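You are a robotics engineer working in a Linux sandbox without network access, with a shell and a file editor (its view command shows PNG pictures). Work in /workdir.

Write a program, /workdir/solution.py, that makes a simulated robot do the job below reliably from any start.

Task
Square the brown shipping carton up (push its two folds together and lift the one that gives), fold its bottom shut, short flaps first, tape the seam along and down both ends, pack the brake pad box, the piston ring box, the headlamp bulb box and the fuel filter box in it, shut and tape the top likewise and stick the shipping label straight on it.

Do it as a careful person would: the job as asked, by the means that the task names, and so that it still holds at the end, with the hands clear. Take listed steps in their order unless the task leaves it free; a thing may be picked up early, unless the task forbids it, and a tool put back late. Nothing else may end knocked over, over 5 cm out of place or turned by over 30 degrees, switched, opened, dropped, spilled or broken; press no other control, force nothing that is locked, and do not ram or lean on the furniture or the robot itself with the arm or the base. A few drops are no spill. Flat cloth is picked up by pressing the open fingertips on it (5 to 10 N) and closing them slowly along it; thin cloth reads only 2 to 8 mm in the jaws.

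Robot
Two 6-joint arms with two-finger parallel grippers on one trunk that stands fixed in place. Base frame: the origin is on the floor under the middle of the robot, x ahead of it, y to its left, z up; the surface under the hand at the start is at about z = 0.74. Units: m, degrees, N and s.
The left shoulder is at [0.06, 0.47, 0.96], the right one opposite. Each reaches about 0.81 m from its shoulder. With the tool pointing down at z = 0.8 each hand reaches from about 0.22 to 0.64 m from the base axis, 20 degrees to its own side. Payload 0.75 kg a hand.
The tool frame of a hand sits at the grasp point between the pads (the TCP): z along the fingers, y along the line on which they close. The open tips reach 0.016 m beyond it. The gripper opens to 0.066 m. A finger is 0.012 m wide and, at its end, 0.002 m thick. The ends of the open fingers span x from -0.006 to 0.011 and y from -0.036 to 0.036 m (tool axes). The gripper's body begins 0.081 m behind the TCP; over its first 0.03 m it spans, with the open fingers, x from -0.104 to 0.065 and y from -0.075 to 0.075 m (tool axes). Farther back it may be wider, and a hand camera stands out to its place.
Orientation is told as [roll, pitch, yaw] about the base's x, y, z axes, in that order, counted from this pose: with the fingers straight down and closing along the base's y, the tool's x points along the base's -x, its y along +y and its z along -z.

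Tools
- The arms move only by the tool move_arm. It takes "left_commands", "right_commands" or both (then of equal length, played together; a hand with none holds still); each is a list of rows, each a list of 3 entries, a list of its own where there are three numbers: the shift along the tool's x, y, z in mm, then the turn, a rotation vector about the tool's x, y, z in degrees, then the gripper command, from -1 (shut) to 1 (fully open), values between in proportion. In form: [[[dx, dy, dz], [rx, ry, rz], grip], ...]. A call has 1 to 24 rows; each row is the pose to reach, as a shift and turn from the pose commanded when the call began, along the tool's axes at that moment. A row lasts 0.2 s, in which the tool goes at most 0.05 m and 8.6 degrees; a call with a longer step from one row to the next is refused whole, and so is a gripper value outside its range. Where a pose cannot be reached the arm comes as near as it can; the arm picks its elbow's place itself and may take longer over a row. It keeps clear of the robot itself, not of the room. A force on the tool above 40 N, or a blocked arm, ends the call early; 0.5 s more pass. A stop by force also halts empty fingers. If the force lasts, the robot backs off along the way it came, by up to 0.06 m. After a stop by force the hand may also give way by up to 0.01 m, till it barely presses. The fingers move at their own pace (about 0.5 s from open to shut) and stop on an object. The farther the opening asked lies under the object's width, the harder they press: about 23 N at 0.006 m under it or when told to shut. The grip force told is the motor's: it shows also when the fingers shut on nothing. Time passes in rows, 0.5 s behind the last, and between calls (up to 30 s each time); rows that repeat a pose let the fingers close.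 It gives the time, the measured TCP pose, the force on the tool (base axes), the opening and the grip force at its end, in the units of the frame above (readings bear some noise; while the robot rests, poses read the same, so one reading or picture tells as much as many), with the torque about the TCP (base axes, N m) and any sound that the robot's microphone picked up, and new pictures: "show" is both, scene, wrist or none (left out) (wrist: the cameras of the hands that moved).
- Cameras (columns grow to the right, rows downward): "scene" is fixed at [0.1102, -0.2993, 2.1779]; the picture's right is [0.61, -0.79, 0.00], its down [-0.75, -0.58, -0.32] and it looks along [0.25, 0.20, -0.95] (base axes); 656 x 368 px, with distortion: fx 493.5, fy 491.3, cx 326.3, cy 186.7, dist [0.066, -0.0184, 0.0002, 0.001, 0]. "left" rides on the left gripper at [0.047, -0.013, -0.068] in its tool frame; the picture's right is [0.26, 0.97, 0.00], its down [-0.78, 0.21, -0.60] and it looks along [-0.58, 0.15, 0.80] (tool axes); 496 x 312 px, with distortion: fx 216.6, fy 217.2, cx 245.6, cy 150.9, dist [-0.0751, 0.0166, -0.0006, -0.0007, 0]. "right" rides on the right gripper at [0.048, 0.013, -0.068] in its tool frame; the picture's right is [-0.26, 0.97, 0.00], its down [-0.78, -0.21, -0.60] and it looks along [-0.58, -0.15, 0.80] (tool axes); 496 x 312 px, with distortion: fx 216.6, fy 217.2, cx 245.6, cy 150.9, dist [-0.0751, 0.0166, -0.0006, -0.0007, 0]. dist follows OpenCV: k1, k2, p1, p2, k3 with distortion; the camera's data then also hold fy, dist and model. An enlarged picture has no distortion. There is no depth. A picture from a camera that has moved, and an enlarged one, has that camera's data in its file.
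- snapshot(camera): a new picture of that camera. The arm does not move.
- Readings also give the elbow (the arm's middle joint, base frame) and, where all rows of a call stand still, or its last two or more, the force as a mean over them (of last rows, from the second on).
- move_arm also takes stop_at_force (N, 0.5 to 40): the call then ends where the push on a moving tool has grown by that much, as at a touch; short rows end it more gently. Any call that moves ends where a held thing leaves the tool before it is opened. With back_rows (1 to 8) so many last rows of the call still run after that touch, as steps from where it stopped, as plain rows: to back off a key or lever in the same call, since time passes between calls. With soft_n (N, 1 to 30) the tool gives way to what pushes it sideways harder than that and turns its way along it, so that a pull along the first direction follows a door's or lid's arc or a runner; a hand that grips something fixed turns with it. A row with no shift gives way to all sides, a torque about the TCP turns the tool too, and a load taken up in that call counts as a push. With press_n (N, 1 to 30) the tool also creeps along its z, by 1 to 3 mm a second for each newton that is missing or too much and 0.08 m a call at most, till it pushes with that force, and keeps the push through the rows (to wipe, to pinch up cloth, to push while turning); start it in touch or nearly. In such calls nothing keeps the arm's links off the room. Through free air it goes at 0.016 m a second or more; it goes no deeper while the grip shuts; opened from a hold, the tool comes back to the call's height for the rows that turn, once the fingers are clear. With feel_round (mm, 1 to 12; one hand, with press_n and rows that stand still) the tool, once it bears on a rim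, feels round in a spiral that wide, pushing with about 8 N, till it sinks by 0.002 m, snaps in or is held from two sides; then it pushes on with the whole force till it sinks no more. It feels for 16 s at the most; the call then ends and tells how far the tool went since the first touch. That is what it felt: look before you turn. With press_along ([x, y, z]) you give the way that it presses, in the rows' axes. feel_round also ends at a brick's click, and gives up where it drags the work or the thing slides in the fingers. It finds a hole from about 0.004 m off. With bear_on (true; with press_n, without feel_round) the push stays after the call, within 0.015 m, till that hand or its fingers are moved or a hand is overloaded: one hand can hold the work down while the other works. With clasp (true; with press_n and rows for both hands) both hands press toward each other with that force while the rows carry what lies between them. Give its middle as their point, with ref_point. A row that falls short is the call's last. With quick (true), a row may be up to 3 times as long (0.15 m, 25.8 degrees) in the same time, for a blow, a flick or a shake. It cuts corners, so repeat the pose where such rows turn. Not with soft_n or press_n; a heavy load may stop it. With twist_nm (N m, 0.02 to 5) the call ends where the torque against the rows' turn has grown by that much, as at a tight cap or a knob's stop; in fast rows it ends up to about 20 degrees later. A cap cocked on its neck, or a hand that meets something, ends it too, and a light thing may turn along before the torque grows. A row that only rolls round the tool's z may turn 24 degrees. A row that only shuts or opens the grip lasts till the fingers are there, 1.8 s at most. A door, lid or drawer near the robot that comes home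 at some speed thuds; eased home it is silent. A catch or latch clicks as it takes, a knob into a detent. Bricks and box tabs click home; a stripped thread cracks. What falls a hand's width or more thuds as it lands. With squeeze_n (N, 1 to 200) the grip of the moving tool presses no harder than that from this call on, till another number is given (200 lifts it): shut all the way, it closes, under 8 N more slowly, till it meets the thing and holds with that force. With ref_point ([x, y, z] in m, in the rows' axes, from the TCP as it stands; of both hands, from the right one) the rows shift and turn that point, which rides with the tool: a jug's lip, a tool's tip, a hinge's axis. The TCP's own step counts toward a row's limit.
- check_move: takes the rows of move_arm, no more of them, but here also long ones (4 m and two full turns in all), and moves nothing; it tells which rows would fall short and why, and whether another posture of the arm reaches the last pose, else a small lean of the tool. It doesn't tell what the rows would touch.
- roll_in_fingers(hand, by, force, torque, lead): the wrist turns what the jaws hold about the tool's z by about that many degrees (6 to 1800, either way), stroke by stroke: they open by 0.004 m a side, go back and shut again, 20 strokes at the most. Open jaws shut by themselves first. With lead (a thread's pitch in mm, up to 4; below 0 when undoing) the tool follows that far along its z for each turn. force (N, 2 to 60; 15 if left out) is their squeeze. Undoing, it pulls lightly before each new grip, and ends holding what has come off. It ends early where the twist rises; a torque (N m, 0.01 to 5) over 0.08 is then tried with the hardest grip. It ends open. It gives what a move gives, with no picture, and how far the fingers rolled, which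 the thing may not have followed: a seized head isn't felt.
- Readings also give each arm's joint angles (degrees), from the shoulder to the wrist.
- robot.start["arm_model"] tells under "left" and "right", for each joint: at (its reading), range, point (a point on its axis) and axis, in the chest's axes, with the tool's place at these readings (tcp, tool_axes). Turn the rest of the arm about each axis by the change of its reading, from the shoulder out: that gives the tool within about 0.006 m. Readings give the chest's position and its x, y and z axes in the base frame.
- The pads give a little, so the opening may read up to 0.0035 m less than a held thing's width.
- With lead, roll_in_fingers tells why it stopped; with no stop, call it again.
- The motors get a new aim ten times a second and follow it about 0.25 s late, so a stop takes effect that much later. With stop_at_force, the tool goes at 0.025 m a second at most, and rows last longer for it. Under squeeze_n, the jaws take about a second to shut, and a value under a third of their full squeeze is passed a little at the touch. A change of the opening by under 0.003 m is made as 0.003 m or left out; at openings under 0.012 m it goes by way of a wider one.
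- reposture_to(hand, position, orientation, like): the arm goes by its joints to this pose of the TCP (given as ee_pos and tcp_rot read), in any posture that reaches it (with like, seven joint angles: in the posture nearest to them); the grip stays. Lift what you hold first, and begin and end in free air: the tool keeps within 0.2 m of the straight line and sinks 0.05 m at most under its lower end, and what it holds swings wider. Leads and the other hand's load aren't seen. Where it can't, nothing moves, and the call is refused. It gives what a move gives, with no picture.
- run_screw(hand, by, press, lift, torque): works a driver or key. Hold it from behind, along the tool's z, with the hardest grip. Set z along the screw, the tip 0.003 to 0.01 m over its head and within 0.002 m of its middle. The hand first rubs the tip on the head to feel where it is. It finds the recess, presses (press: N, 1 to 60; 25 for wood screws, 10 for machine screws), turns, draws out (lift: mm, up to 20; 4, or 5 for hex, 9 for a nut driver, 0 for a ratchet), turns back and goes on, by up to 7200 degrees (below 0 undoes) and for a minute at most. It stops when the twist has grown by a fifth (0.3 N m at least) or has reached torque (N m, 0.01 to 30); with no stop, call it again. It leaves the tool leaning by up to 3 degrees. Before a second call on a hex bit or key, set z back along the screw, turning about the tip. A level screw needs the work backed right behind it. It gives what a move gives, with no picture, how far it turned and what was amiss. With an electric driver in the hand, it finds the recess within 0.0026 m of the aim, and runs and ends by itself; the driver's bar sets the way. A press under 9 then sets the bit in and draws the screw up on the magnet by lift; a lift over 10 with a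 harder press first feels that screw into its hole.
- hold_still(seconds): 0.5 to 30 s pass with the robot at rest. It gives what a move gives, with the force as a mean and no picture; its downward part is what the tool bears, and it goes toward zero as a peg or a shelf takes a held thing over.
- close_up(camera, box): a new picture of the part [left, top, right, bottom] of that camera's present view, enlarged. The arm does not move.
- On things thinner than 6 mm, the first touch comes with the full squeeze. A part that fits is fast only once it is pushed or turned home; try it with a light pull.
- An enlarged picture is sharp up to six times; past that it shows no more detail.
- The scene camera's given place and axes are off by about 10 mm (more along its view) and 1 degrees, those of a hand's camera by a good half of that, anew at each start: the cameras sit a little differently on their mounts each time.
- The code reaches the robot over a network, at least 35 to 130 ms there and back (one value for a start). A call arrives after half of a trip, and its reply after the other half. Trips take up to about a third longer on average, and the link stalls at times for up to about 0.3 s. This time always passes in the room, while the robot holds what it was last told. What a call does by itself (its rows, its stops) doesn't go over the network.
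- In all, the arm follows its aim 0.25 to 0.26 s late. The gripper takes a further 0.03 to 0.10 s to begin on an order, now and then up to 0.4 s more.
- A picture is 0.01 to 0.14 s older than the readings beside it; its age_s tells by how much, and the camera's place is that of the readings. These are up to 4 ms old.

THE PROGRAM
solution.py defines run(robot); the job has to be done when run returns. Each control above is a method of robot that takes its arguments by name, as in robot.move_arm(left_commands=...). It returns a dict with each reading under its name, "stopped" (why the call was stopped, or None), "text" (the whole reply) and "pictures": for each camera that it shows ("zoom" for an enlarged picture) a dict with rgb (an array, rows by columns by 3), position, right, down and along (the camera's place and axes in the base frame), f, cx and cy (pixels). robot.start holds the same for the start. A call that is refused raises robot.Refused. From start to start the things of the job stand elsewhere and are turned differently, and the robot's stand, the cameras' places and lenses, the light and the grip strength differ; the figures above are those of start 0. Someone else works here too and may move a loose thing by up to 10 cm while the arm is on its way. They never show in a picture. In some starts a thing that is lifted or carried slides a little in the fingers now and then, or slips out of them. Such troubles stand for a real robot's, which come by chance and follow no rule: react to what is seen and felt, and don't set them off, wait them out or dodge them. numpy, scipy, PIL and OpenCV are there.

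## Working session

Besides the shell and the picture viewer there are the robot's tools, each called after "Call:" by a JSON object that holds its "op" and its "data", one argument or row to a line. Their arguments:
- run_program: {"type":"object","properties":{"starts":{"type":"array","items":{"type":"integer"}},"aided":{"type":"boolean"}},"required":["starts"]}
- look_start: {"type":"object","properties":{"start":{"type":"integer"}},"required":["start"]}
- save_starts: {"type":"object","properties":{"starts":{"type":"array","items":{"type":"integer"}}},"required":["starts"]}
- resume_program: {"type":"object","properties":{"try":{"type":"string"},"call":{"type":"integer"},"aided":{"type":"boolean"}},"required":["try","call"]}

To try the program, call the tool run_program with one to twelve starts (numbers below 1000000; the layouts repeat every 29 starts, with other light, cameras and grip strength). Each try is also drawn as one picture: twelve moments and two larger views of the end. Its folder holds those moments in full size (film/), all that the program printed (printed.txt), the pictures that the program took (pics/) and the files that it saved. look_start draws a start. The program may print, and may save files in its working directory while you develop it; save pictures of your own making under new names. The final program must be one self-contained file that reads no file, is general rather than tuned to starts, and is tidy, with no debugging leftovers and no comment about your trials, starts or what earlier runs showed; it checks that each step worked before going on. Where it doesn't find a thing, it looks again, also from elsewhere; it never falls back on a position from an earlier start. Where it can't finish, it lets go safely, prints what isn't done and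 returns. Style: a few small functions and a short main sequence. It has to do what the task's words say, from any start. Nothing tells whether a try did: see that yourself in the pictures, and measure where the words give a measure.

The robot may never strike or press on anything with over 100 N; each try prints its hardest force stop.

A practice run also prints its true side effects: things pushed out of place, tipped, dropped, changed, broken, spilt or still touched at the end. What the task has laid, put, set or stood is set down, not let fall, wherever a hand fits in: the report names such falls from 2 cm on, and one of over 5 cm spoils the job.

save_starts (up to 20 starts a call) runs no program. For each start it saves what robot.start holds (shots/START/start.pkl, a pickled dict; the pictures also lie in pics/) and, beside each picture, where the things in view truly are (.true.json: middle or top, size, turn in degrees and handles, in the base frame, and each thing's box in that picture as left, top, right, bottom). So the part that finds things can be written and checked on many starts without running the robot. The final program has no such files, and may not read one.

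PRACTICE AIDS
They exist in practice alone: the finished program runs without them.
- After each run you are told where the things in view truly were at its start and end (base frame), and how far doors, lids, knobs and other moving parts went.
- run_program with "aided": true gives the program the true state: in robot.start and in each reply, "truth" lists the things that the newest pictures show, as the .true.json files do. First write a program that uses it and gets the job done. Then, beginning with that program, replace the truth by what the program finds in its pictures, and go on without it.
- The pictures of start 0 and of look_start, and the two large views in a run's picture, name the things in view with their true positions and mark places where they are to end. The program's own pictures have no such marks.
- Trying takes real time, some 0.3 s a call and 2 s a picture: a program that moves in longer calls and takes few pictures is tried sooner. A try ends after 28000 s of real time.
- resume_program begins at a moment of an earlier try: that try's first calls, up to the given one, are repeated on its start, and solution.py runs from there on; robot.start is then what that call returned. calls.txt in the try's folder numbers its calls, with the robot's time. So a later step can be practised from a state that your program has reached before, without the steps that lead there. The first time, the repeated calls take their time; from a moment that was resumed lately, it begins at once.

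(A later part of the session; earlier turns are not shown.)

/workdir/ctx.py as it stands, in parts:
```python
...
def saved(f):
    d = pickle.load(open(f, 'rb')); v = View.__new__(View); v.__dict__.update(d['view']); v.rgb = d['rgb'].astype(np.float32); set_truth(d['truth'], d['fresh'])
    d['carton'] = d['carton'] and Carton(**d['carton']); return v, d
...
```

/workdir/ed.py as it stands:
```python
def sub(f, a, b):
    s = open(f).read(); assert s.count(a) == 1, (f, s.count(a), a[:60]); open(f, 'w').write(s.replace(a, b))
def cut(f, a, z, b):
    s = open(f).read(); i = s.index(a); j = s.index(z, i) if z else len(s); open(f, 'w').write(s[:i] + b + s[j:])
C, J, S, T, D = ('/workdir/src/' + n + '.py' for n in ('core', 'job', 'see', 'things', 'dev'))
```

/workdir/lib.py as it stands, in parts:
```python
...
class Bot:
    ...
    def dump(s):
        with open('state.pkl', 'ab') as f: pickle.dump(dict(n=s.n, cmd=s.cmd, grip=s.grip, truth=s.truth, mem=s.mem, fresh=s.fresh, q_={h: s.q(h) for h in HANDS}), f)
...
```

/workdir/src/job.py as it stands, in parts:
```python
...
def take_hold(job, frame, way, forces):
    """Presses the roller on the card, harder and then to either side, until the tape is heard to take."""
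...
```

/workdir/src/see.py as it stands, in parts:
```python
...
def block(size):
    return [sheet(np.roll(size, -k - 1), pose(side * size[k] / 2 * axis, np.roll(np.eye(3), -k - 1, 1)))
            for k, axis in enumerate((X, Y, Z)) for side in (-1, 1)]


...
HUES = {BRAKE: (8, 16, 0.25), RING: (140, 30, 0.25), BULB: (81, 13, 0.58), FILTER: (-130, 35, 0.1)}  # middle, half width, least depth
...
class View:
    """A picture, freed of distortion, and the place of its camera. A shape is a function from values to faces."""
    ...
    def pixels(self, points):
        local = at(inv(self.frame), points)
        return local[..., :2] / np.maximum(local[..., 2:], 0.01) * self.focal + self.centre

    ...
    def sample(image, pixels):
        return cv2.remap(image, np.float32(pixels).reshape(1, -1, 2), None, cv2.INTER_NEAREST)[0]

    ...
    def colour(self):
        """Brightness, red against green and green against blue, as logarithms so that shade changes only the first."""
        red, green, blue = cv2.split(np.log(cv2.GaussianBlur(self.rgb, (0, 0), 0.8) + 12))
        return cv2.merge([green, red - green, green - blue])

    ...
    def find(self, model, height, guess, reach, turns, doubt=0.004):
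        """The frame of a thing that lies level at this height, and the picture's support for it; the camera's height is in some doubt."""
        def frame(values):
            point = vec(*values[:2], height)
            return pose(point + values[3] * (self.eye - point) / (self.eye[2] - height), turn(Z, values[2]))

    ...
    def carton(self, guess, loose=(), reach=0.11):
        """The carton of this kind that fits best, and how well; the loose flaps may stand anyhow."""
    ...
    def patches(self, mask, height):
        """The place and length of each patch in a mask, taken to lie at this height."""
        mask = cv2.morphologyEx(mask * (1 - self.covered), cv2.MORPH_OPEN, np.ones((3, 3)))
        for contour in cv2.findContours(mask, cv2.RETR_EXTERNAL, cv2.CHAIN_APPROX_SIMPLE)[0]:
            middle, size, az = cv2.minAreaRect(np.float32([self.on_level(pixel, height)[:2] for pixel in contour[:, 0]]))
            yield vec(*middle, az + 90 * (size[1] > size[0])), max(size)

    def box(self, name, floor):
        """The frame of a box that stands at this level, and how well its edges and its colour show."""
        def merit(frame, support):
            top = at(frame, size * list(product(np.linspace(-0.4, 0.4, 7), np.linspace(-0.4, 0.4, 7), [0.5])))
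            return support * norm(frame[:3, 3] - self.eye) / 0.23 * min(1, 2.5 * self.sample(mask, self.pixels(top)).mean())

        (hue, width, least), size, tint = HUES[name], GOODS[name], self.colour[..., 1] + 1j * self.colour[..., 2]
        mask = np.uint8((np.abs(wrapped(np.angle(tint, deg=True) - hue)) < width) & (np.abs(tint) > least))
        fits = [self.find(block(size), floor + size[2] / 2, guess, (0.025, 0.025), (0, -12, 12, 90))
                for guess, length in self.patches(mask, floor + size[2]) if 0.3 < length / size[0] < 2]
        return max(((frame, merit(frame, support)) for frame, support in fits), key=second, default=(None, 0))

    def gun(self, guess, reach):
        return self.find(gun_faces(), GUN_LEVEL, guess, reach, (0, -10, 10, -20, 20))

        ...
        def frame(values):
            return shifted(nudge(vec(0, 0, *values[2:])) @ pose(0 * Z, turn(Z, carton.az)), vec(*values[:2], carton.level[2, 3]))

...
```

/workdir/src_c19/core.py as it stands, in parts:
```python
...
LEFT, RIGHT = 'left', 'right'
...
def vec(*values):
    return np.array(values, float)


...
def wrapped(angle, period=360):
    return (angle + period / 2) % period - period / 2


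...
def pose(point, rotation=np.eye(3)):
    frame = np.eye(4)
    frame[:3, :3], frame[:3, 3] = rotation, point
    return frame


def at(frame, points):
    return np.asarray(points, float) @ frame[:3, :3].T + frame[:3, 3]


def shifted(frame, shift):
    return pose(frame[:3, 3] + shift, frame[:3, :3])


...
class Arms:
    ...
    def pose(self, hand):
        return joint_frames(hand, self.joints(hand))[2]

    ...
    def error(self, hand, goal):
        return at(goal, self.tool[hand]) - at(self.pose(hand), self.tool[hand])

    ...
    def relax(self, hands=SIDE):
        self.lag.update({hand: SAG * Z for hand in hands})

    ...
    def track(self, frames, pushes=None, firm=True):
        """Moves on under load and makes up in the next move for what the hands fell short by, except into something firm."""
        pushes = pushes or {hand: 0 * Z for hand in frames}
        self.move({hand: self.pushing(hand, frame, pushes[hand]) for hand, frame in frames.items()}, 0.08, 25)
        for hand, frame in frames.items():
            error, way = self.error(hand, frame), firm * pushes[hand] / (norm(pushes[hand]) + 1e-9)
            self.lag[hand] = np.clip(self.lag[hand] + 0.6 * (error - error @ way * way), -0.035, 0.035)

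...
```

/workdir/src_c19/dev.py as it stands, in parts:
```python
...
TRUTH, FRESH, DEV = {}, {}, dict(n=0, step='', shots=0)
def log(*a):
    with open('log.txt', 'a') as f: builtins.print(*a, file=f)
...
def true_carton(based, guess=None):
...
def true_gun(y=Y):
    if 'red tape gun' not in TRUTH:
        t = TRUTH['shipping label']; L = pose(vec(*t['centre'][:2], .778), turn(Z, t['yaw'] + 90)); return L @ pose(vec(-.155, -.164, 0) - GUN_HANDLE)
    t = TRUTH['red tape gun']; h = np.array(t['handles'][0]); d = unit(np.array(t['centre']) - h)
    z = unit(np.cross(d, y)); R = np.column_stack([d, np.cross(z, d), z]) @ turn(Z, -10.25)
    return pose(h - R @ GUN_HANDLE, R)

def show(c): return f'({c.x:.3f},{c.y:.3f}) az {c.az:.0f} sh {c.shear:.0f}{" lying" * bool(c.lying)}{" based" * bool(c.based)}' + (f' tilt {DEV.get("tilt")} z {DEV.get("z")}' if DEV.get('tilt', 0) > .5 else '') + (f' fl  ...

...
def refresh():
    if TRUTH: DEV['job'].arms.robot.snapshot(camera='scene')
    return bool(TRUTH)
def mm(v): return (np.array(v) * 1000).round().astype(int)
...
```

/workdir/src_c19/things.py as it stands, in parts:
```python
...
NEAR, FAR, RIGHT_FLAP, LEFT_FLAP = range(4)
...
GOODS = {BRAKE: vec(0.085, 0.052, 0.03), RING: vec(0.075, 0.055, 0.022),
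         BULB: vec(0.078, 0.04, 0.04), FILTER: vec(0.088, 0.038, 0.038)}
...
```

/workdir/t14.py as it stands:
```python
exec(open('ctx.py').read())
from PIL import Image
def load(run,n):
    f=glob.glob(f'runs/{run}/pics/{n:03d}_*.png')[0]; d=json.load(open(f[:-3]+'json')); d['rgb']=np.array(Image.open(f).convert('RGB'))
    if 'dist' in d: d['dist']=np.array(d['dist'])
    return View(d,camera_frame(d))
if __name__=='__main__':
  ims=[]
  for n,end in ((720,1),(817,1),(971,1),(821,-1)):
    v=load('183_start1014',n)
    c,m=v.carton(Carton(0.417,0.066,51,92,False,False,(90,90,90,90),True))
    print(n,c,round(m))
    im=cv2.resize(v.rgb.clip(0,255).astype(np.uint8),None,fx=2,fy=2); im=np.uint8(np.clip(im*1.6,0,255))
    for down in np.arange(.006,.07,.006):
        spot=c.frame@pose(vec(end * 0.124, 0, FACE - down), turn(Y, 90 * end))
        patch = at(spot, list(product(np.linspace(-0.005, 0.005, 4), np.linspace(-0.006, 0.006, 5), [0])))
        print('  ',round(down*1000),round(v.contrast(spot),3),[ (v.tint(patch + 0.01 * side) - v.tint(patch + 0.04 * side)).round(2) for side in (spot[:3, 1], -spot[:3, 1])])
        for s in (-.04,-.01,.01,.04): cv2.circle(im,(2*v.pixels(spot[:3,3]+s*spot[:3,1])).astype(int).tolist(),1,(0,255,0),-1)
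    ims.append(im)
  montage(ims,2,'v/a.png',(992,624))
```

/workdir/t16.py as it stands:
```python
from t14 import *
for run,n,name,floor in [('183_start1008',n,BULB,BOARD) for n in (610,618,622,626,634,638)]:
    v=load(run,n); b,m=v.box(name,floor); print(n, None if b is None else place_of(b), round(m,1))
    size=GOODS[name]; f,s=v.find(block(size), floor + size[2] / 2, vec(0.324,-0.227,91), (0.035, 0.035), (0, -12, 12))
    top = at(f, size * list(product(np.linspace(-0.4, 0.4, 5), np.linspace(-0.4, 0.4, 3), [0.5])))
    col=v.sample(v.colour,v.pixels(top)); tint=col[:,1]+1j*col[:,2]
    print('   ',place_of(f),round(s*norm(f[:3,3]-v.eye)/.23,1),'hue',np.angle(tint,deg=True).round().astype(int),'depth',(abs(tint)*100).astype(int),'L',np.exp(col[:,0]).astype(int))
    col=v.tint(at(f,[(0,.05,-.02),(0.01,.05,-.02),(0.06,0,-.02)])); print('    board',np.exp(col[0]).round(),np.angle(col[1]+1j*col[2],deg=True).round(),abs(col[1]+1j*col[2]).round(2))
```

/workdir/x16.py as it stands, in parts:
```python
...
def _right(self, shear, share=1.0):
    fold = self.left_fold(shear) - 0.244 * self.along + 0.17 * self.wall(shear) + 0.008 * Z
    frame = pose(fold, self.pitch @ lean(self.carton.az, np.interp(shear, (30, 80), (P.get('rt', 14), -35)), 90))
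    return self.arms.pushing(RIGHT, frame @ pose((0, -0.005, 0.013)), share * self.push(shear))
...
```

```bash
cd /workdir; python3 - <<'E'
from ed import *
cut(S, '''    def box(self, name, floor):''', '''    def gun(self, guess, reach):''', '''    def hue_mask(self, name, glare=1):
        """Where the picture has a box's colour; glare makes colours paler and their hues less sure."""
        (hue, width, least), tint = HUES[name], self.colour[..., 1] + 1j * self.colour[..., 2]
        return np.uint8((np.abs(wrapped(np.angle(tint, deg=True) - hue)) < width * glare) & (np.abs(tint) * glare > least))

    def box(self, name, floor):
        """The frame of a box that stands at this level, and how well its edges and its colour show."""
        def merit(frame, support):
            top = self.pixels(at(frame, size * list(product(np.linspace(-0.4, 0.4, 7), np.linspace(-0.4, 0.4, 7), [0.5]))))
            own, *others = (self.sample(colour, top).mean() for colour in (mask, *rivals))
            return support * norm(frame[:3, 3] - self.eye) / 0.23 * np.clip(2.5 * (own - max(others)), 0, 1)

        size, light, clear = GOODS[name], self.colour[..., 0], np.float32(1 - self.covered)
        around = cv2.blur(light * clear, (101, 101)) / (cv2.blur(clear, (101, 101)) + 1e-3)
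        mask = self.hue_mask(name, np.exp(np.clip(2 * (light - around - 0.25), 0, 0.6)))
        rivals = [self.hue_mask(other) for other in GOODS if other != name]
        fits = [self.find(block(size), floor + size[2] / 2, guess, (0.025, 0.025), (0, -12, 12, 90))
                for guess, length in self.patches(mask, floor + size[2]) if 0.3 < length / size[0] < 2]
        return max(((frame, merit(frame, support)) for frame, support in fits), key=second, default=(None, 0))

''')
E
python3 t16.py | grep -v "^  "
cat > t17.py <<'E'
from t14 import *
src=open('src_c19/see.py').read(); import textwrap
exec(textwrap.dedent(src[src.index('    def box(self, name'):src.index('    def gun(self, guess')]).replace('def box','def old_box'))
fs=sorted(glob.glob('runs/*/*pack*_right.pkl'))[int(sys.argv[1])::6]; out=[]
for f in fs:
    v,d=saved(f)
    for name in GOODS:
        if name not in TRUTH: continue
        t=TRUTH[name]; floor=t['centre'][2]-GOODS[name][2]/2; row=[f.split('/',1)[1],name.split()[0]]
        for fn in (old_box,View.box):
            b,m=fn(v,name,floor); row+= [round(m,1), -1 if b is None else round(1000*norm(b[:2,3]-t['centre'][:2]))]
        out.append(row)
pickle.dump(out,open(f'v/bx{sys.argv[1]}.pkl','wb'))
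E
(timeout 200 python3 t17.py 0 & timeout 200 python3 t17.py 3 & wait); python3 - <<'E'
import pickle
o=pickle.load(open('v/bx0.pkl','rb'))+pickle.load(open('v/bx3.pkl','rb')); print(len(o))
for k,nm in ((2,'old'),(4,'new')):
    print(nm,'true>4',sum(r[k]>4 and 0<=r[k+1]<20 for r in o),'true>2.5',sum(r[k]>2.5 and 0<=r[k+1]<20 for r in o),'false>1.5',sum(r[k]>1.5 and r[k+1]>=20 for r in o),'false>2.5',sum(r[k]>2.5 and r[k+1]>=20 for r in o))
for r in o:
    if (r[4]>2 and r[5]>=20) or (r[2]>2.5 and r[3]<20 and (r[4]<r[2]-1.2 or r[5]>=20)): print(r)
E
```

```text
610 [ 0.327 -0.239 96.699] 5.6
618 [ 0.455  0.355 76.192] 0.5
622 [ 0.319 -0.256 93.728] 6.3
626 [  0.326  -0.236 101.108] 5.6
634 [ 0.343 -0.247 99.778] 3.1
638 [ 0.328 -0.236 98.215] 4.1
516
old true>4 245 true>2.5 258 false>1.5 31 false>2.5 25
new true>4 247 true>2.5 257 false>1.5 32 false>2.5 26
['133_start3/0567_pack_right.pkl', 'brake', np.float64(3.7), 28, np.float64(3.7), 28]
['135_start3/0568_pack_right.pkl', 'brake', np.float64(4.0), 28, np.float64(4.0), 28]
['139_start34/0944_pack_right.pkl', 'headlamp', np.float64(2.1), 32, np.float64(2.4), 32]
['139_start34/0944_pack_right.pkl', 'fuel', np.float64(4.9), 7, np.float64(3.6), 46]
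['151_start34/0540_pack_right.pkl', 'fuel', np.float64(5.0), 3, np.float64(3.4), 39]
['151_start34/0603_pack_right.pkl', 'fuel', np.float64(3.4), 33, np.float64(3.4), 33]
['151_start56/0639_pack_right.pkl', 'headlamp', np.float64(1.6), 53, np.float64(2.4), 53]
['151_start59/0640_pack_right.pkl', 'brake', np.float64(4.7), 26, np.float64(4.7), 26]
['151_start68/0645_pack_right.pkl', 'brake', np.float64(3.8), 39, np.float64(2.8), 39]
['151_start73/0711_pack_right.pkl', 'brake', np.float64(4.7), 365, np.float64(4.7), 365]
['151_start80/0613_pack_right.pkl', 'brake', np.float64(5.4), 16, np.float64(3.0), 431]
['151_start86/0632_pack_right.pkl', 'piston', np.float64(9.8), 24, np.float64(9.9), 24]
['153_start124/0503_pack_right.pkl', 'piston', np.float64(6.1), 23, np.float64(6.2), 23]
['154_start120/0609_pack_right.pkl', 'fuel', np.float64(5.0), 27, np.float64(5.0), 28]
['154_start122/0538_pack_right.pkl', 'fuel', np.float64(4.9), 370, np.float64(4.9), 370]
['154_start123/0561_pack_right.pkl', 'brake', np.float64(4.3), 31, np.float64(4.3), 31]
['154_start130/0549_pack_right.pkl', 'piston', np.float64(6.0), 2, np.float64(7.0), 22]
['154_start133/0517_pack_right.pkl', 'fuel', np.float64(4.8), 41, np.float64(3.8), 41]
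['139_start34/0913_pack_right.pkl', 'brake', np.float64(4.9), 25, np.float64(5.1), 24]
['139_start34/0913_pack_right.pkl', 'fuel', np.float64(5.1), 5, np.float64(3.7), 38]
['153_start118/0827_pack_right.pkl', 'brake', np.float64(2.6), 362, np.float64(2.6), 362]
['153_start118/0827_pack_right.pkl', 'headlamp', np.float64(2.9), 26, np.float64(2.1), 26]
['153_start124/0621_pack_right.pkl', 'brake', np.float64(3.0), 434, np.float64(3.0), 434]
['154_start120/0508_pack_right.pkl', 'fuel', np.float64(2.5), 403, np.float64(2.5), 403]
['154_start120/0578_pack_right.pkl', 'brake', np.float64(2.0), 405, np.float64(3.3), 32]
['154_start128/0518_pack_right.pkl', 'fuel', np.float64(4.0), 347, np.float64(4.0), 347]
['154_start132/0650_pack_right.pkl', 'fuel', np.float64(4.0), 38, np.float64(4.3), 38]
['154_start132/0719_pack_right.pkl', 'fuel', np.float64(2.3), 26, np.float64(2.6), 27]
['154_start133/0486_pack_right.pkl', 'brake', np.float64(4.9), 33, np.float64(5.0), 33]
['154_start133/0529_pack_right.pkl', 'fuel', np.float64(6.1), 37, np.float64(4.9), 37]
```

```bash
cd /workdir; python3 - <<'E'
from ed import *
cut(S, '''    def box(self, name, floor):''', '''    def gun(self, guess, reach):''', '''    def box(self, name, floor):
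        """The frame of a box that stands at this level, and how well its edges and its colour show."""
        def merit(frame, support):
            top = self.pixels(at(frame, size * list(product(np.linspace(-0.4, 0.4, 7), np.linspace(-0.4, 0.4, 7), [0.5]))))
            plain, pale, *others = (self.sample(mask, top).mean() for mask in masks + rivals)
            return support * norm(frame[:3, 3] - self.eye) / 0.23 * min(1, 2.5 * max(plain, pale - max(others)))

        size, light, clear = GOODS[name], self.colour[..., 0], np.float32(1 - self.covered)
        around = cv2.blur(light * clear, (101, 101)) / (cv2.blur(clear, (101, 101)) + 1e-3)
        masks = [self.hue_mask(name), self.hue_mask(name, np.exp(np.clip(2 * (light - around - 0.25), 0, 0.6)))]
        rivals = [self.hue_mask(other) for other in GOODS if other != name]
        fits = [self.find(block(size), floor + size[2] / 2, guess, (0.025, 0.025), (0, -12, 12, 90))
                for mask in masks for guess, length in self.patches(mask, floor + size[2]) if 0.3 < length / size[0] < 2]
        return max(((frame, merit(frame, support)) for frame, support in fits), key=second, default=(None, 0))

''')
E
cat > once_w.py <<'E'
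def roll_off(job, frames, way, forces, least=0):
    arms, wall, way = job.arms, way[2] == 0, job.carton.frame[:3, :3] @ way
    far = wall and way @ job.carton.frame[:3, 0] > 0
    aside, force = take_hold(job, frames[0], way, forces)
    depths = []
    if far: log('  FAR', show(job.carton), 'R', mm(at(inv(job.carton.frame), arms.pose(RIGHT)[:3, 3])), 'RF', np.round(arms.reading['right_ft_force']))
    for k, frame in enumerate(frames):
        arms.heard = ''
        arms.track({LEFT: shifted(frame, aside)}, {LEFT: max(force + 1.5, least) * way})
        depths.append(-arms.error(LEFT, frame) @ way)
        if far:
            C = inv(job.carton.frame); H = arms.pose(LEFT); text = ''
            F = (C[:3, :3] @ arms.reading['left_ft_force']).round()
            if refresh():
                t = true_carton(job.carton.based); g = (*DEV.get('gauge', vec(0, 0)) / 1000, 0)
                text = f'carton {mm(at(C, t.frame[:3, 3] + g))[:2]} tilt {DEV["tilt"]}{"?" * DEV["stale"]}'
                if 'red tape gun' in FRESH: T = true_gun(-H[:3, 1]); text += f' roller {mm(at(inv(t.frame), T[:3, 3]))}'
            log(f'   w{k} want {mm(at(C, at(frame, arms.tool[LEFT])))[2]} read {mm(at(C, at(H, arms.tool[LEFT])))} d {1000 * depths[-1]:.0f} F {F} {text} {"rip" * ("rip" in arms.heard)}')
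        if depths[-1] > np.median(depths) + 0.014:
            break
    arms.relax([LEFT])
E
./b.py -l 5 -x once_w.py; (timeout 300 python3 t17.py 0 >/dev/null 2>&1; timeout 300 python3 t17.py 3 >/dev/null 2>&1) & 
sleep 1
```

```text
(no output)
```

Call:
{"op": "run_program", "data": {
  "starts": [1009,1014,315,305,308],
  "aided": true
}}

```text
start 1009: the program ran to its end; ended at 1117 s after 650 calls; force stops 1, the hardest at 45 N; side effects: none; picture: runs/184_start1009/film.png
truly, at the start (base frame, m): brown shipping carton middle [0.371, 0.154, 0.742], turned -69.0 degrees; brake pad box middle [0.351, -0.218, 0.764], turned -3.0 degrees; brown shipping carton inside top [0.329, 0.138, 0.828], turned -69.0 degrees; piston ring box middle [0.352, -0.318, 0.76], turned 4.0 degrees; headlamp bulb box middle [0.501, -0.215, 0.769], turned 2.0 degrees; fuel filter box middle [0.502, -0.315, 0.768], turned -1.0 degrees; shipping label middle [0.493, 0.557, 0.824], turned -90.0 degrees; brown shipping carton left wall middle [0.359, 0.187, 0.749], turned to 2.0 degrees (shut 90.0, open 0.0); brown shipping carton left top flap middle [0.443, 0.218, 0.749], turned to 0.0 degrees (shut 90.0, open 0.0); brown shipping carton front top flap middle [0.459, 0.187, 0.742], turned to 0.0 degrees (shut 90.0, open 0.0); brown shipping carton left bottom flap middle [0.275, 0.155, 0.749], turned to 0.0 degrees (shut 90.0, open 0.0); brown shipping carton front bottom flap middle [0.283, 0.12, 0.742], turned to 0.0 degrees (shut 90.0, open 0.0); brown shipping carton back wall middle [0.431, -0.005, 0.752], turned to 178.0 degrees (shut 90.0, open 0.0); brown shipping carton back top flap middle [0.519, 0.028, 0.752], turned to 0.0 degrees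 (shut 90.0, open 0.0); brown shipping carton back bottom flap middle [0.344, -0.038, 0.752], turned to 0.0 degrees (shut 90.0, open 0.0); red tape gun middle [0.433, 0.41, 0.778], turned 0.0 degrees
truly, at the end (base frame, m): brown shipping carton middle [0.308, 0.123, 0.876], turned -131.0 degrees; brake pad box middle [0.351, -0.218, 0.764], turned -3.0 degrees; brown shipping carton inside top [0.374, 0.066, 0.921], turned -131.0 degrees; piston ring box middle [0.352, -0.318, 0.76], turned 4.0 degrees; headlamp bulb box middle [0.5, -0.216, 0.769], turned 2.0 degrees; fuel filter box middle [0.502, -0.316, 0.768], turned -1.0 degrees; shipping label middle [0.493, 0.557, 0.824], turned -90.0 degrees; brown shipping carton left wall middle [0.451, 0.156, 0.876], turned to 87.7 degrees (shut 90.0, open 0.0); brown shipping carton right wall middle [0.293, -0.029, 0.876], turned to 87.7 degrees (shut 90.0, open 0.0); brown shipping carton left bottom flap middle [0.422, 0.124, 0.923], turned to 90.3 degrees (shut 90.0, open 0.0); brown shipping carton right bottom flap middle [0.322, 0.003, 0.923], turned to 90.5 degrees (shut 90.0, open 0.0); brown shipping carton left top flap middle [0.451, 0.156, 0.787], turned to 0.1 degrees (shut 90.0, open 0.0); brown shipping carton right top flap middle [0.293, -0.029, 0.787], turned to 0.0 degrees (shut 90.0, open 0.0); brown shipping carton front bottom flap middle [0.341, 0.094, 0.927], turned to 89.6 degrees (shut 90.0, open 0.0); brown shipping carton back bottom flap middle [0.403, 0.033, 0.927], turned to 90.3 degrees (shut 90.0, open 0.0); red tape gun middle [0.435, 0.403, 0.778], turned 1.0 degrees
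truly, parts that move: brown shipping carton left wall turns from 90 (shut) to 0 (open) degrees: 2 at the start, 2 to 135 on the way, 87.7 at the end; brown shipping carton left top flap turns from 90 (shut) to 0 (open) degrees: 0 at the start, 0 to 0.2 on the way, 0.1 at the end; brown shipping carton front top flap turns from 90 (shut) to 0 (open) degrees: 0 at the start, 0 to 4.4 on the way, 0.3 at the end; brown shipping carton left bottom flap turns from 90 (shut) to 0 (open) degrees: 0 at the start, 0 to 152 on the way, 90.3 at the end; brown shipping carton front bottom flap turns from 90 (shut) to 0 (open) degrees: 0 at the start, -43.9 to 90.3 on the way, 89.6 at the end; brown shipping carton back wall turns from 90 (shut) to 0 (open) degrees: 178 at the start, 45 to 178 on the way, 92.3 at the end; brown shipping carton back top flap turns from 90 (shut) to 0 (open) degrees: 0 at the start, -1.5 to 1.8 on the way, 1.3 at the end; brown shipping carton back bottom flap turns from 90 (shut) to 0 (open) degrees: 0 at the start, -40.1 to 90.3 on the way, 90.3 at the end

start 1014: the program ran to its end; ended at 871 s after 527 calls; force stops 2, the hardest at 45 N; side effects: none; picture: runs/184_start1014/film.png
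truly, at the start (base frame, m): brake pad box middle [0.443, -0.271, 0.764], turned 13.0 degrees; brown shipping carton inside top [0.452, 0.163, 0.828], turned -98.0 degrees; piston ring box middle [0.472, -0.367, 0.76], turned 20.0 degrees; headlamp bulb box middle [0.587, -0.227, 0.769], turned 18.0 degrees; fuel filter box middle [0.616, -0.323, 0.768], turned 15.0 degrees; shipping label middle [0.605, 0.556, 0.824], turned -95.0 degrees; brown shipping carton back bottom flap middle [0.378, 0.003, 0.752], turned to 0.0 degrees (shut 90.0, open 0.0); brown shipping carton front bottom flap middle [0.403, 0.171, 0.742], turned to 0.0 degrees (shut 90.0, open 0.0); brown shipping carton left bottom flap middle [0.412, 0.205, 0.749], turned to 0.0 degrees (shut 90.0, open 0.0); brown shipping carton back wall middle [0.471, -0.011, 0.752], turned to 178.0 degrees (shut 90.0, open 0.0); brown shipping carton left wall middle [0.501, 0.192, 0.749], turned to 2.0 degrees (shut 90.0, open 0.0); brown shipping carton back top flap middle [0.564, -0.025, 0.752], turned to 0.0 degrees (shut 90.0, open 0.0); spares board middle [0.539, -0.294, 0.75], turned -73.0 degrees; brown shipping carton left top flap middle [0.59, 0.178, 0.749], turned to 0.0 degrees (shut 90.0, open 0.0); brown shipping carton front top flap middle [0.589, 0.143, 0.742], turned to 0.0 degrees (shut 90.0, open 0.0); red tape gun middle [0.532, 0.415, 0.778], turned -5.0 degrees
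truly, at the end (base frame, m): brown shipping carton middle [0.346, 0.117, 0.876], turned -127.0 degrees; brake pad box middle [0.443, -0.271, 0.764], turned 13.0 degrees; brown shipping carton inside top [0.415, 0.065, 0.921], turned -127.0 degrees; piston ring box middle [0.472, -0.367, 0.76], turned 20.0 degrees; headlamp bulb box middle [0.587, -0.227, 0.769], turned 18.0 degrees; fuel filter box middle [0.616, -0.323, 0.768], turned 15.0 degrees; shipping label middle [0.605, 0.556, 0.824], turned -95.0 degrees; brown shipping carton right wall middle [0.34, -0.035, 0.876], turned to 87.9 degrees (shut 90.0, open 0.0); brown shipping carton left wall middle [0.487, 0.159, 0.876], turned to 87.9 degrees (shut 90.0, open 0.0); brown shipping carton right bottom flap middle [0.367, -0.001, 0.922], turned to 91.0 degrees (shut 90.0, open 0.0); brown shipping carton left bottom flap middle [0.46, 0.126, 0.923], turned to 90.9 degrees (shut 90.0, open 0.0); brown shipping carton right top flap middle [0.339, -0.035, 0.787], turned to 0.0 degrees (shut 90.0, open 0.0); brown shipping carton left top flap middle [0.487, 0.159, 0.787], turned to 0.0 degrees (shut 90.0, open 0.0); brown shipping carton front bottom flap middle [0.38, 0.091, 0.927], turned to 89.9 degrees (shut 90.0, open 0.0); brown shipping carton back bottom flap middle [0.446, 0.034, 0.927], turned to 90.3 degrees (shut 90.0, open 0.0); red tape gun middle [0.537, 0.415, 0.778], turned -5.0 degrees
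truly, parts that move: brown shipping carton back bottom flap turns from 90 (shut) to 0 (open) degrees: 0 at the start, -46.7 to 90.3 on the way, 90.3 at the end; brown shipping carton front bottom flap turns from 90 (shut) to 0 (open) degrees: 0 at the start, -45.2 to 90.4 on the way, 89.9 at the end; brown shipping carton left bottom flap turns from 90 (shut) to 0 (open) degrees: 0 at the start, 0 to 152.6 on the way, 90.9 at the end; brown shipping carton back wall turns from 90 (shut) to 0 (open) degrees: 178 at the start, 45 to 178 on the way, 92.1 at the end; brown shipping carton left wall turns from 90 (shut) to 0 (open) degrees: 2 at the start, 2 to 135 on the way, 87.9 at the end; brown shipping carton back top flap turns from 90 (shut) to 0 (open) degrees: 0 at the start, -1.8 to 2.3 on the way, 1.2 at the end; brown shipping carton left top flap turns from 90 (shut) to 0 (open) degrees: 0 at the start, 0 to 0 on the way, 0 at the end; brown shipping carton front top flap turns from 90 (shut) to 0 (open) degrees: 0 at the start, -0.4 to 3.8 on the way, 0.3 at the end

start 315: the program ran to its end; ended at 881 s after 546 calls; force stops 0; side effects: none; picture: runs/184_start315/film.png
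truly, at the start (base frame, m): brake pad box middle [0.453, -0.348, 0.764], turned -9.0 degrees; brown shipping carton inside top [0.433, 0.005, 0.828], turned -97.0 degrees; piston ring box middle [0.445, -0.448, 0.76], turned -2.0 degrees; headlamp bulb box middle [0.603, -0.36, 0.769], turned -4.0 degrees; fuel filter box middle [0.595, -0.46, 0.768], turned -7.0 degrees; shipping label middle [0.594, 0.409, 0.824], turned -88.0 degrees; brown shipping carton left bottom flap middle [0.392, 0.045, 0.749], turned to 0.0 degrees (shut 90.0, open 0.0); brown shipping carton front bottom flap middle [0.384, 0.011, 0.742], turned to 0.0 degrees (shut 90.0, open 0.0); spares board middle [0.534, -0.405, 0.75], turned -95.0 degrees; brown shipping carton right wall middle [0.452, -0.204, 0.745], turned to 2.0 degrees (shut 90.0, open 0.0); brown shipping carton left wall middle [0.481, 0.034, 0.749], turned to 2.0 degrees (shut 90.0, open 0.0); brown shipping carton back wall middle [0.457, -0.169, 0.752], turned to 178.0 degrees (shut 90.0, open 0.0); brown shipping carton back bottom flap middle [0.363, -0.158, 0.752], turned to 0.0 degrees (shut 90.0, open 0.0); brown shipping carton back top flap middle [0.55, -0.18, 0.752], turned to 0.0 degrees (shut 90.0, open 0.0); brown shipping carton left top flap middle [0.57, 0.024, 0.749], turned to 0.0 degrees (shut 90.0, open 0.0); brown shipping carton front top flap middle [0.57, -0.012, 0.742], turned to 0.0 degrees (shut 90.0, open 0.0)
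truly, at the end (base frame, m): brown shipping carton middle [0.36, 0.064, 0.876], turned -129.0 degrees; brake pad box middle [0.453, -0.348, 0.764], turned -9.0 degrees; brown shipping carton inside top [0.427, 0.009, 0.921], turned -129.0 degrees; piston ring box middle [0.445, -0.448, 0.76], turned -2.0 degrees; headlamp bulb box middle [0.603, -0.36, 0.769], turned -4.0 degrees; fuel filter box middle [0.595, -0.46, 0.768], turned -7.0 degrees; shipping label middle [0.594, 0.409, 0.824], turned -88.0 degrees; brown shipping carton right wall middle [0.348, -0.088, 0.876], turned to 87.7 degrees (shut 90.0, open 0.0); brown shipping carton left wall middle [0.503, 0.101, 0.876], turned to 87.7 degrees (shut 90.0, open 0.0); brown shipping carton right bottom flap middle [0.376, -0.055, 0.923], turned to 90.5 degrees (shut 90.0, open 0.0); brown shipping carton left bottom flap middle [0.474, 0.068, 0.923], turned to 90.3 degrees (shut 90.0, open 0.0); red tape gun middle [0.545, 0.255, 0.778], turned -1.0 degrees; brown shipping carton right top flap middle [0.348, -0.087, 0.787], turned to 0.0 degrees (shut 90.0, open 0.0); brown shipping carton left top flap middle [0.502, 0.1, 0.787], turned to 1.0 degrees (shut 90.0, open 0.0); brown shipping carton back bottom flap middle [0.457, -0.024, 0.927], turned to 90.3 degrees (shut 90.0, open 0.0); brown shipping carton front bottom flap middle [0.394, 0.037, 0.927], turned to 89.7 degrees (shut 90.0, open 0.0)
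truly, parts that move: brown shipping carton left bottom flap turns from 90 (shut) to 0 (open) degrees: 0 at the start, 0 to 151.4 on the way, 90.3 at the end; brown shipping carton front bottom flap turns from 90 (shut) to 0 (open) degrees: 0 at the start, -43.4 to 90.3 on the way, 89.7 at the end; brown shipping carton right wall turns from 90 (shut) to 0 (open) degrees: 2 at the start, 2 to 96.9 on the way, 87.7 at the end; brown shipping carton left wall turns from 90 (shut) to 0 (open) degrees: 2 at the start, 2 to 135 on the way, 87.7 at the end; brown shipping carton back wall turns from 90 (shut) to 0 (open) degrees: 178 at the start, 45 to 178 on the way, 92.3 at the end; brown shipping carton back bottom flap turns from 90 (shut) to 0 (open) degrees: 0 at the start, -42.4 to 90.3 on the way, 90.3 at the end; brown shipping carton back top flap turns from 90 (shut) to 0 (open) degrees: 0 at the start, -1.7 to 1.5 on the way, 1.5 at the end; brown shipping carton left top flap turns from 90 (shut) to 0 (open) degrees: 0 at the start, 0 to 1.6 on the way, 1 at the end

start 305: the program ran to its end; ended at 834 s after 550 calls; force stops 0; side effects: none; picture: runs/184_start305/film.png
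truly, at the start (base frame, m): brake pad box middle [0.449, -0.461, 0.764], turned -91.0 degrees; brown shipping carton inside top [0.301, -0.066, 0.828], turned -87.0 degrees; piston ring box middle [0.349, -0.467, 0.76], turned -84.0 degrees; headlamp bulb box middle [0.458, -0.611, 0.769], turned -86.0 degrees; fuel filter box middle [0.358, -0.617, 0.768], turned -89.0 degrees; shipping label middle [0.468, 0.368, 0.824], turned -87.0 degrees; brown shipping carton left bottom flap middle [0.254, -0.033, 0.749], turned to 0.0 degrees (shut 90.0, open 0.0); brown shipping carton left wall middle [0.344, -0.029, 0.749], turned to 2.0 degrees (shut 90.0, open 0.0); brown shipping carton front bottom flap middle [0.252, -0.069, 0.742], turned to 0.0 degrees (shut 90.0, open 0.0); brown shipping carton left top flap middle [0.434, -0.025, 0.749], turned to 0.0 degrees (shut 90.0, open 0.0); brown shipping carton front top flap middle [0.439, -0.06, 0.742], turned to 0.0 degrees (shut 90.0, open 0.0); brown shipping carton back bottom flap middle [0.26, -0.238, 0.752], turned to 0.0 degrees (shut 90.0, open 0.0); brown shipping carton back wall middle [0.354, -0.234, 0.752], turned to 178.0 degrees (shut 90.0, open 0.0); brown shipping carton back top flap middle [0.447, -0.229, 0.752], turned to 0.0 degrees (shut 90.0, open 0.0); brown shipping carton right wall middle [0.355, -0.269, 0.745], turned to 2.0 degrees (shut 90.0, open 0.0); red tape gun middle [0.415, 0.218, 0.778], turned 3.0 degrees
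truly, at the end (base frame, m): brown shipping carton middle [0.292, 0.029, 0.876], turned -141.0 degrees; brake pad box middle [0.449, -0.461, 0.764], turned -91.0 degrees; brown shipping carton inside top [0.347, -0.039, 0.921], turned -141.0 degrees; piston ring box middle [0.349, -0.467, 0.76], turned -84.0 degrees; headlamp bulb box middle [0.458, -0.611, 0.769], turned -86.0 degrees; fuel filter box middle [0.358, -0.617, 0.768], turned -89.0 degrees; shipping label middle [0.468, 0.368, 0.824], turned -87.0 degrees; brown shipping carton right wall middle [0.25, -0.118, 0.876], turned to 87.7 degrees (shut 90.0, open 0.0); brown shipping carton left wall middle [0.439, 0.036, 0.876], turned to 87.7 degrees (shut 90.0, open 0.0); brown shipping carton right bottom flap middle [0.285, -0.092, 0.923], turned to 90.5 degrees (shut 90.0, open 0.0); brown shipping carton left bottom flap middle [0.405, 0.01, 0.923], turned to 90.5 degrees (shut 90.0, open 0.0); brown shipping carton right top flap middle [0.25, -0.118, 0.787], turned to -0.0 degrees (shut 90.0, open 0.0); brown shipping carton left top flap middle [0.439, 0.036, 0.787], turned to 0.0 degrees (shut 90.0, open 0.0); brown shipping carton back bottom flap middle [0.37, -0.077, 0.927], turned to 90.3 degrees (shut 90.0, open 0.0); brown shipping carton front bottom flap middle [0.32, -0.005, 0.927], turned to 89.9 degrees (shut 90.0, open 0.0); red tape gun middle [0.421, 0.214, 0.778], turned 2.0 degrees
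truly, parts that move: brown shipping carton left bottom flap turns from 90 (shut) to 0 (open) degrees: 0 at the start, 0 to 151.8 on the way, 90.5 at the end; brown shipping carton left wall turns from 90 (shut) to 0 (open) degrees: 2 at the start, 2 to 135 on the way, 87.7 at the end; brown shipping carton front bottom flap turns from 90 (shut) to 0 (open) degrees: 0 at the start, -46.3 to 90.3 on the way, 89.9 at the end; brown shipping carton left top flap turns from 90 (shut) to 0 (open) degrees: 0 at the start, 0 to 0 on the way, 0 at the end; brown shipping carton front top flap turns from 90 (shut) to 0 (open) degrees: 0 at the start, -1 to 3 on the way, -1 at the end; brown shipping carton back bottom flap turns from 90 (shut) to 0 (open) degrees: 0 at the start, -43 to 90.3 on the way, 90.3 at the end; brown shipping carton back wall turns from 90 (shut) to 0 (open) degrees: 178 at the start, 45 to 178 on the way, 92.3 at the end; brown shipping carton back top flap turns from 90 (shut) to 0 (open) degrees: 0 at the start, -1.8 to 2.3 on the way, 2.3 at the end

start 308: the program ran to its end; ended at 744 s after 485 calls; force stops 0; side effects: none; picture: runs/184_start308/film.png
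truly, at the start (base frame, m): brake pad box middle [0.539, -0.56, 0.764], turned 148.0 degrees; brown shipping carton inside top [0.389, 0.007, 0.828], turned -100.0 degrees; piston ring box middle [0.585, -0.472, 0.76], turned 155.0 degrees; headlamp bulb box middle [0.406, -0.49, 0.769], turned 153.0 degrees; fuel filter box middle [0.452, -0.402, 0.768], turned 150.0 degrees; shipping label middle [0.503, 0.402, 0.824], turned -92.0 degrees; brown shipping carton left bottom flap middle [0.35, 0.05, 0.749], turned to 0.0 degrees (shut 90.0, open 0.0); brown shipping carton front bottom flap middle [0.34, 0.016, 0.742], turned to 0.0 degrees (shut 90.0, open 0.0); brown shipping carton left wall middle [0.439, 0.034, 0.749], turned to 2.0 degrees (shut 90.0, open 0.0); spares board middle [0.487, -0.476, 0.75], turned 62.0 degrees; brown shipping carton left top flap middle [0.527, 0.018, 0.749], turned to 0.0 degrees (shut 90.0, open 0.0); brown shipping carton front top flap middle [0.525, -0.017, 0.742], turned to 0.0 degrees (shut 90.0, open 0.0); brown shipping carton back bottom flap middle [0.31, -0.151, 0.752], turned to 0.0 degrees (shut 90.0, open 0.0); red tape gun middle [0.436, 0.258, 0.778], turned -2.0 degrees; brown shipping carton back wall middle [0.402, -0.168, 0.752], turned to 178.0 degrees (shut 90.0, open 0.0); brown shipping carton right top flap middle [0.485, -0.219, 0.745], turned to -0.0 degrees (shut 90.0, open 0.0)
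truly, at the end (base frame, m): brown shipping carton middle [0.296, 0.082, 0.876], turned -138.0 degrees; brake pad box middle [0.539, -0.56, 0.764], turned 148.0 degrees; brown shipping carton inside top [0.354, 0.018, 0.921], turned -138.0 degrees; piston ring box middle [0.585, -0.472, 0.76], turned 155.0 degrees; headlamp bulb box middle [0.406, -0.49, 0.769], turned 153.0 degrees; fuel filter box middle [0.452, -0.402, 0.768], turned 150.0 degrees; shipping label middle [0.503, 0.402, 0.824], turned -92.0 degrees; brown shipping carton right wall middle [0.26, -0.066, 0.876], turned to 87.8 degrees (shut 90.0, open 0.0); brown shipping carton right bottom flap middle [0.294, -0.038, 0.923], turned to 90.6 degrees (shut 90.0, open 0.0); brown shipping carton left wall middle [0.442, 0.097, 0.876], turned to 87.8 degrees (shut 90.0, open 0.0); brown shipping carton left bottom flap middle [0.409, 0.069, 0.923], turned to 90.4 degrees (shut 90.0, open 0.0); brown shipping carton right top flap middle [0.26, -0.066, 0.787], turned to 0.0 degrees (shut 90.0, open 0.0); red tape gun middle [0.448, 0.253, 0.778], turned -5.0 degrees; brown shipping carton back bottom flap middle [0.378, -0.019, 0.927], turned to 90.3 degrees (shut 90.0, open 0.0); brown shipping carton left top flap middle [0.442, 0.097, 0.787], turned to 0.0 degrees (shut 90.0, open 0.0); brown shipping carton front bottom flap middle [0.324, 0.05, 0.927], turned to 90.0 degrees (shut 90.0, open 0.0)
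truly, parts that move: brown shipping carton left bottom flap turns from 90 (shut) to 0 (open) degrees: 0 at the start, 0 to 152.3 on the way, 90.4 at the end; brown shipping carton front bottom flap turns from 90 (shut) to 0 (open) degrees: 0 at the start, -46.3 to 90.3 on the way, 90 at the end; brown shipping carton left wall turns from 90 (shut) to 0 (open) degrees: 2 at the start, 2 to 135 on the way, 87.8 at the end; brown shipping carton left top flap turns from 90 (shut) to 0 (open) degrees: 0 at the start, 0 to 0 on the way, 0 at the end; brown shipping carton front top flap turns from 90 (shut) to 0 (open) degrees: 0 at the start, -0.6 to 3.2 on the way, -0.6 at the end; brown shipping carton back bottom flap turns from 90 (shut) to 0 (open) degrees: 0 at the start, -44.6 to 90.3 on the way, 90.3 at the end; brown shipping carton back wall turns from 90 (shut) to 0 (open) degrees: 178 at the start, 45 to 178 on the way, 92.2 at the end; brown shipping carton right top flap turns from 90 (shut) to 0 (open) degrees: -0 at the start, -0 to -0 on the way, 0 at the end
```

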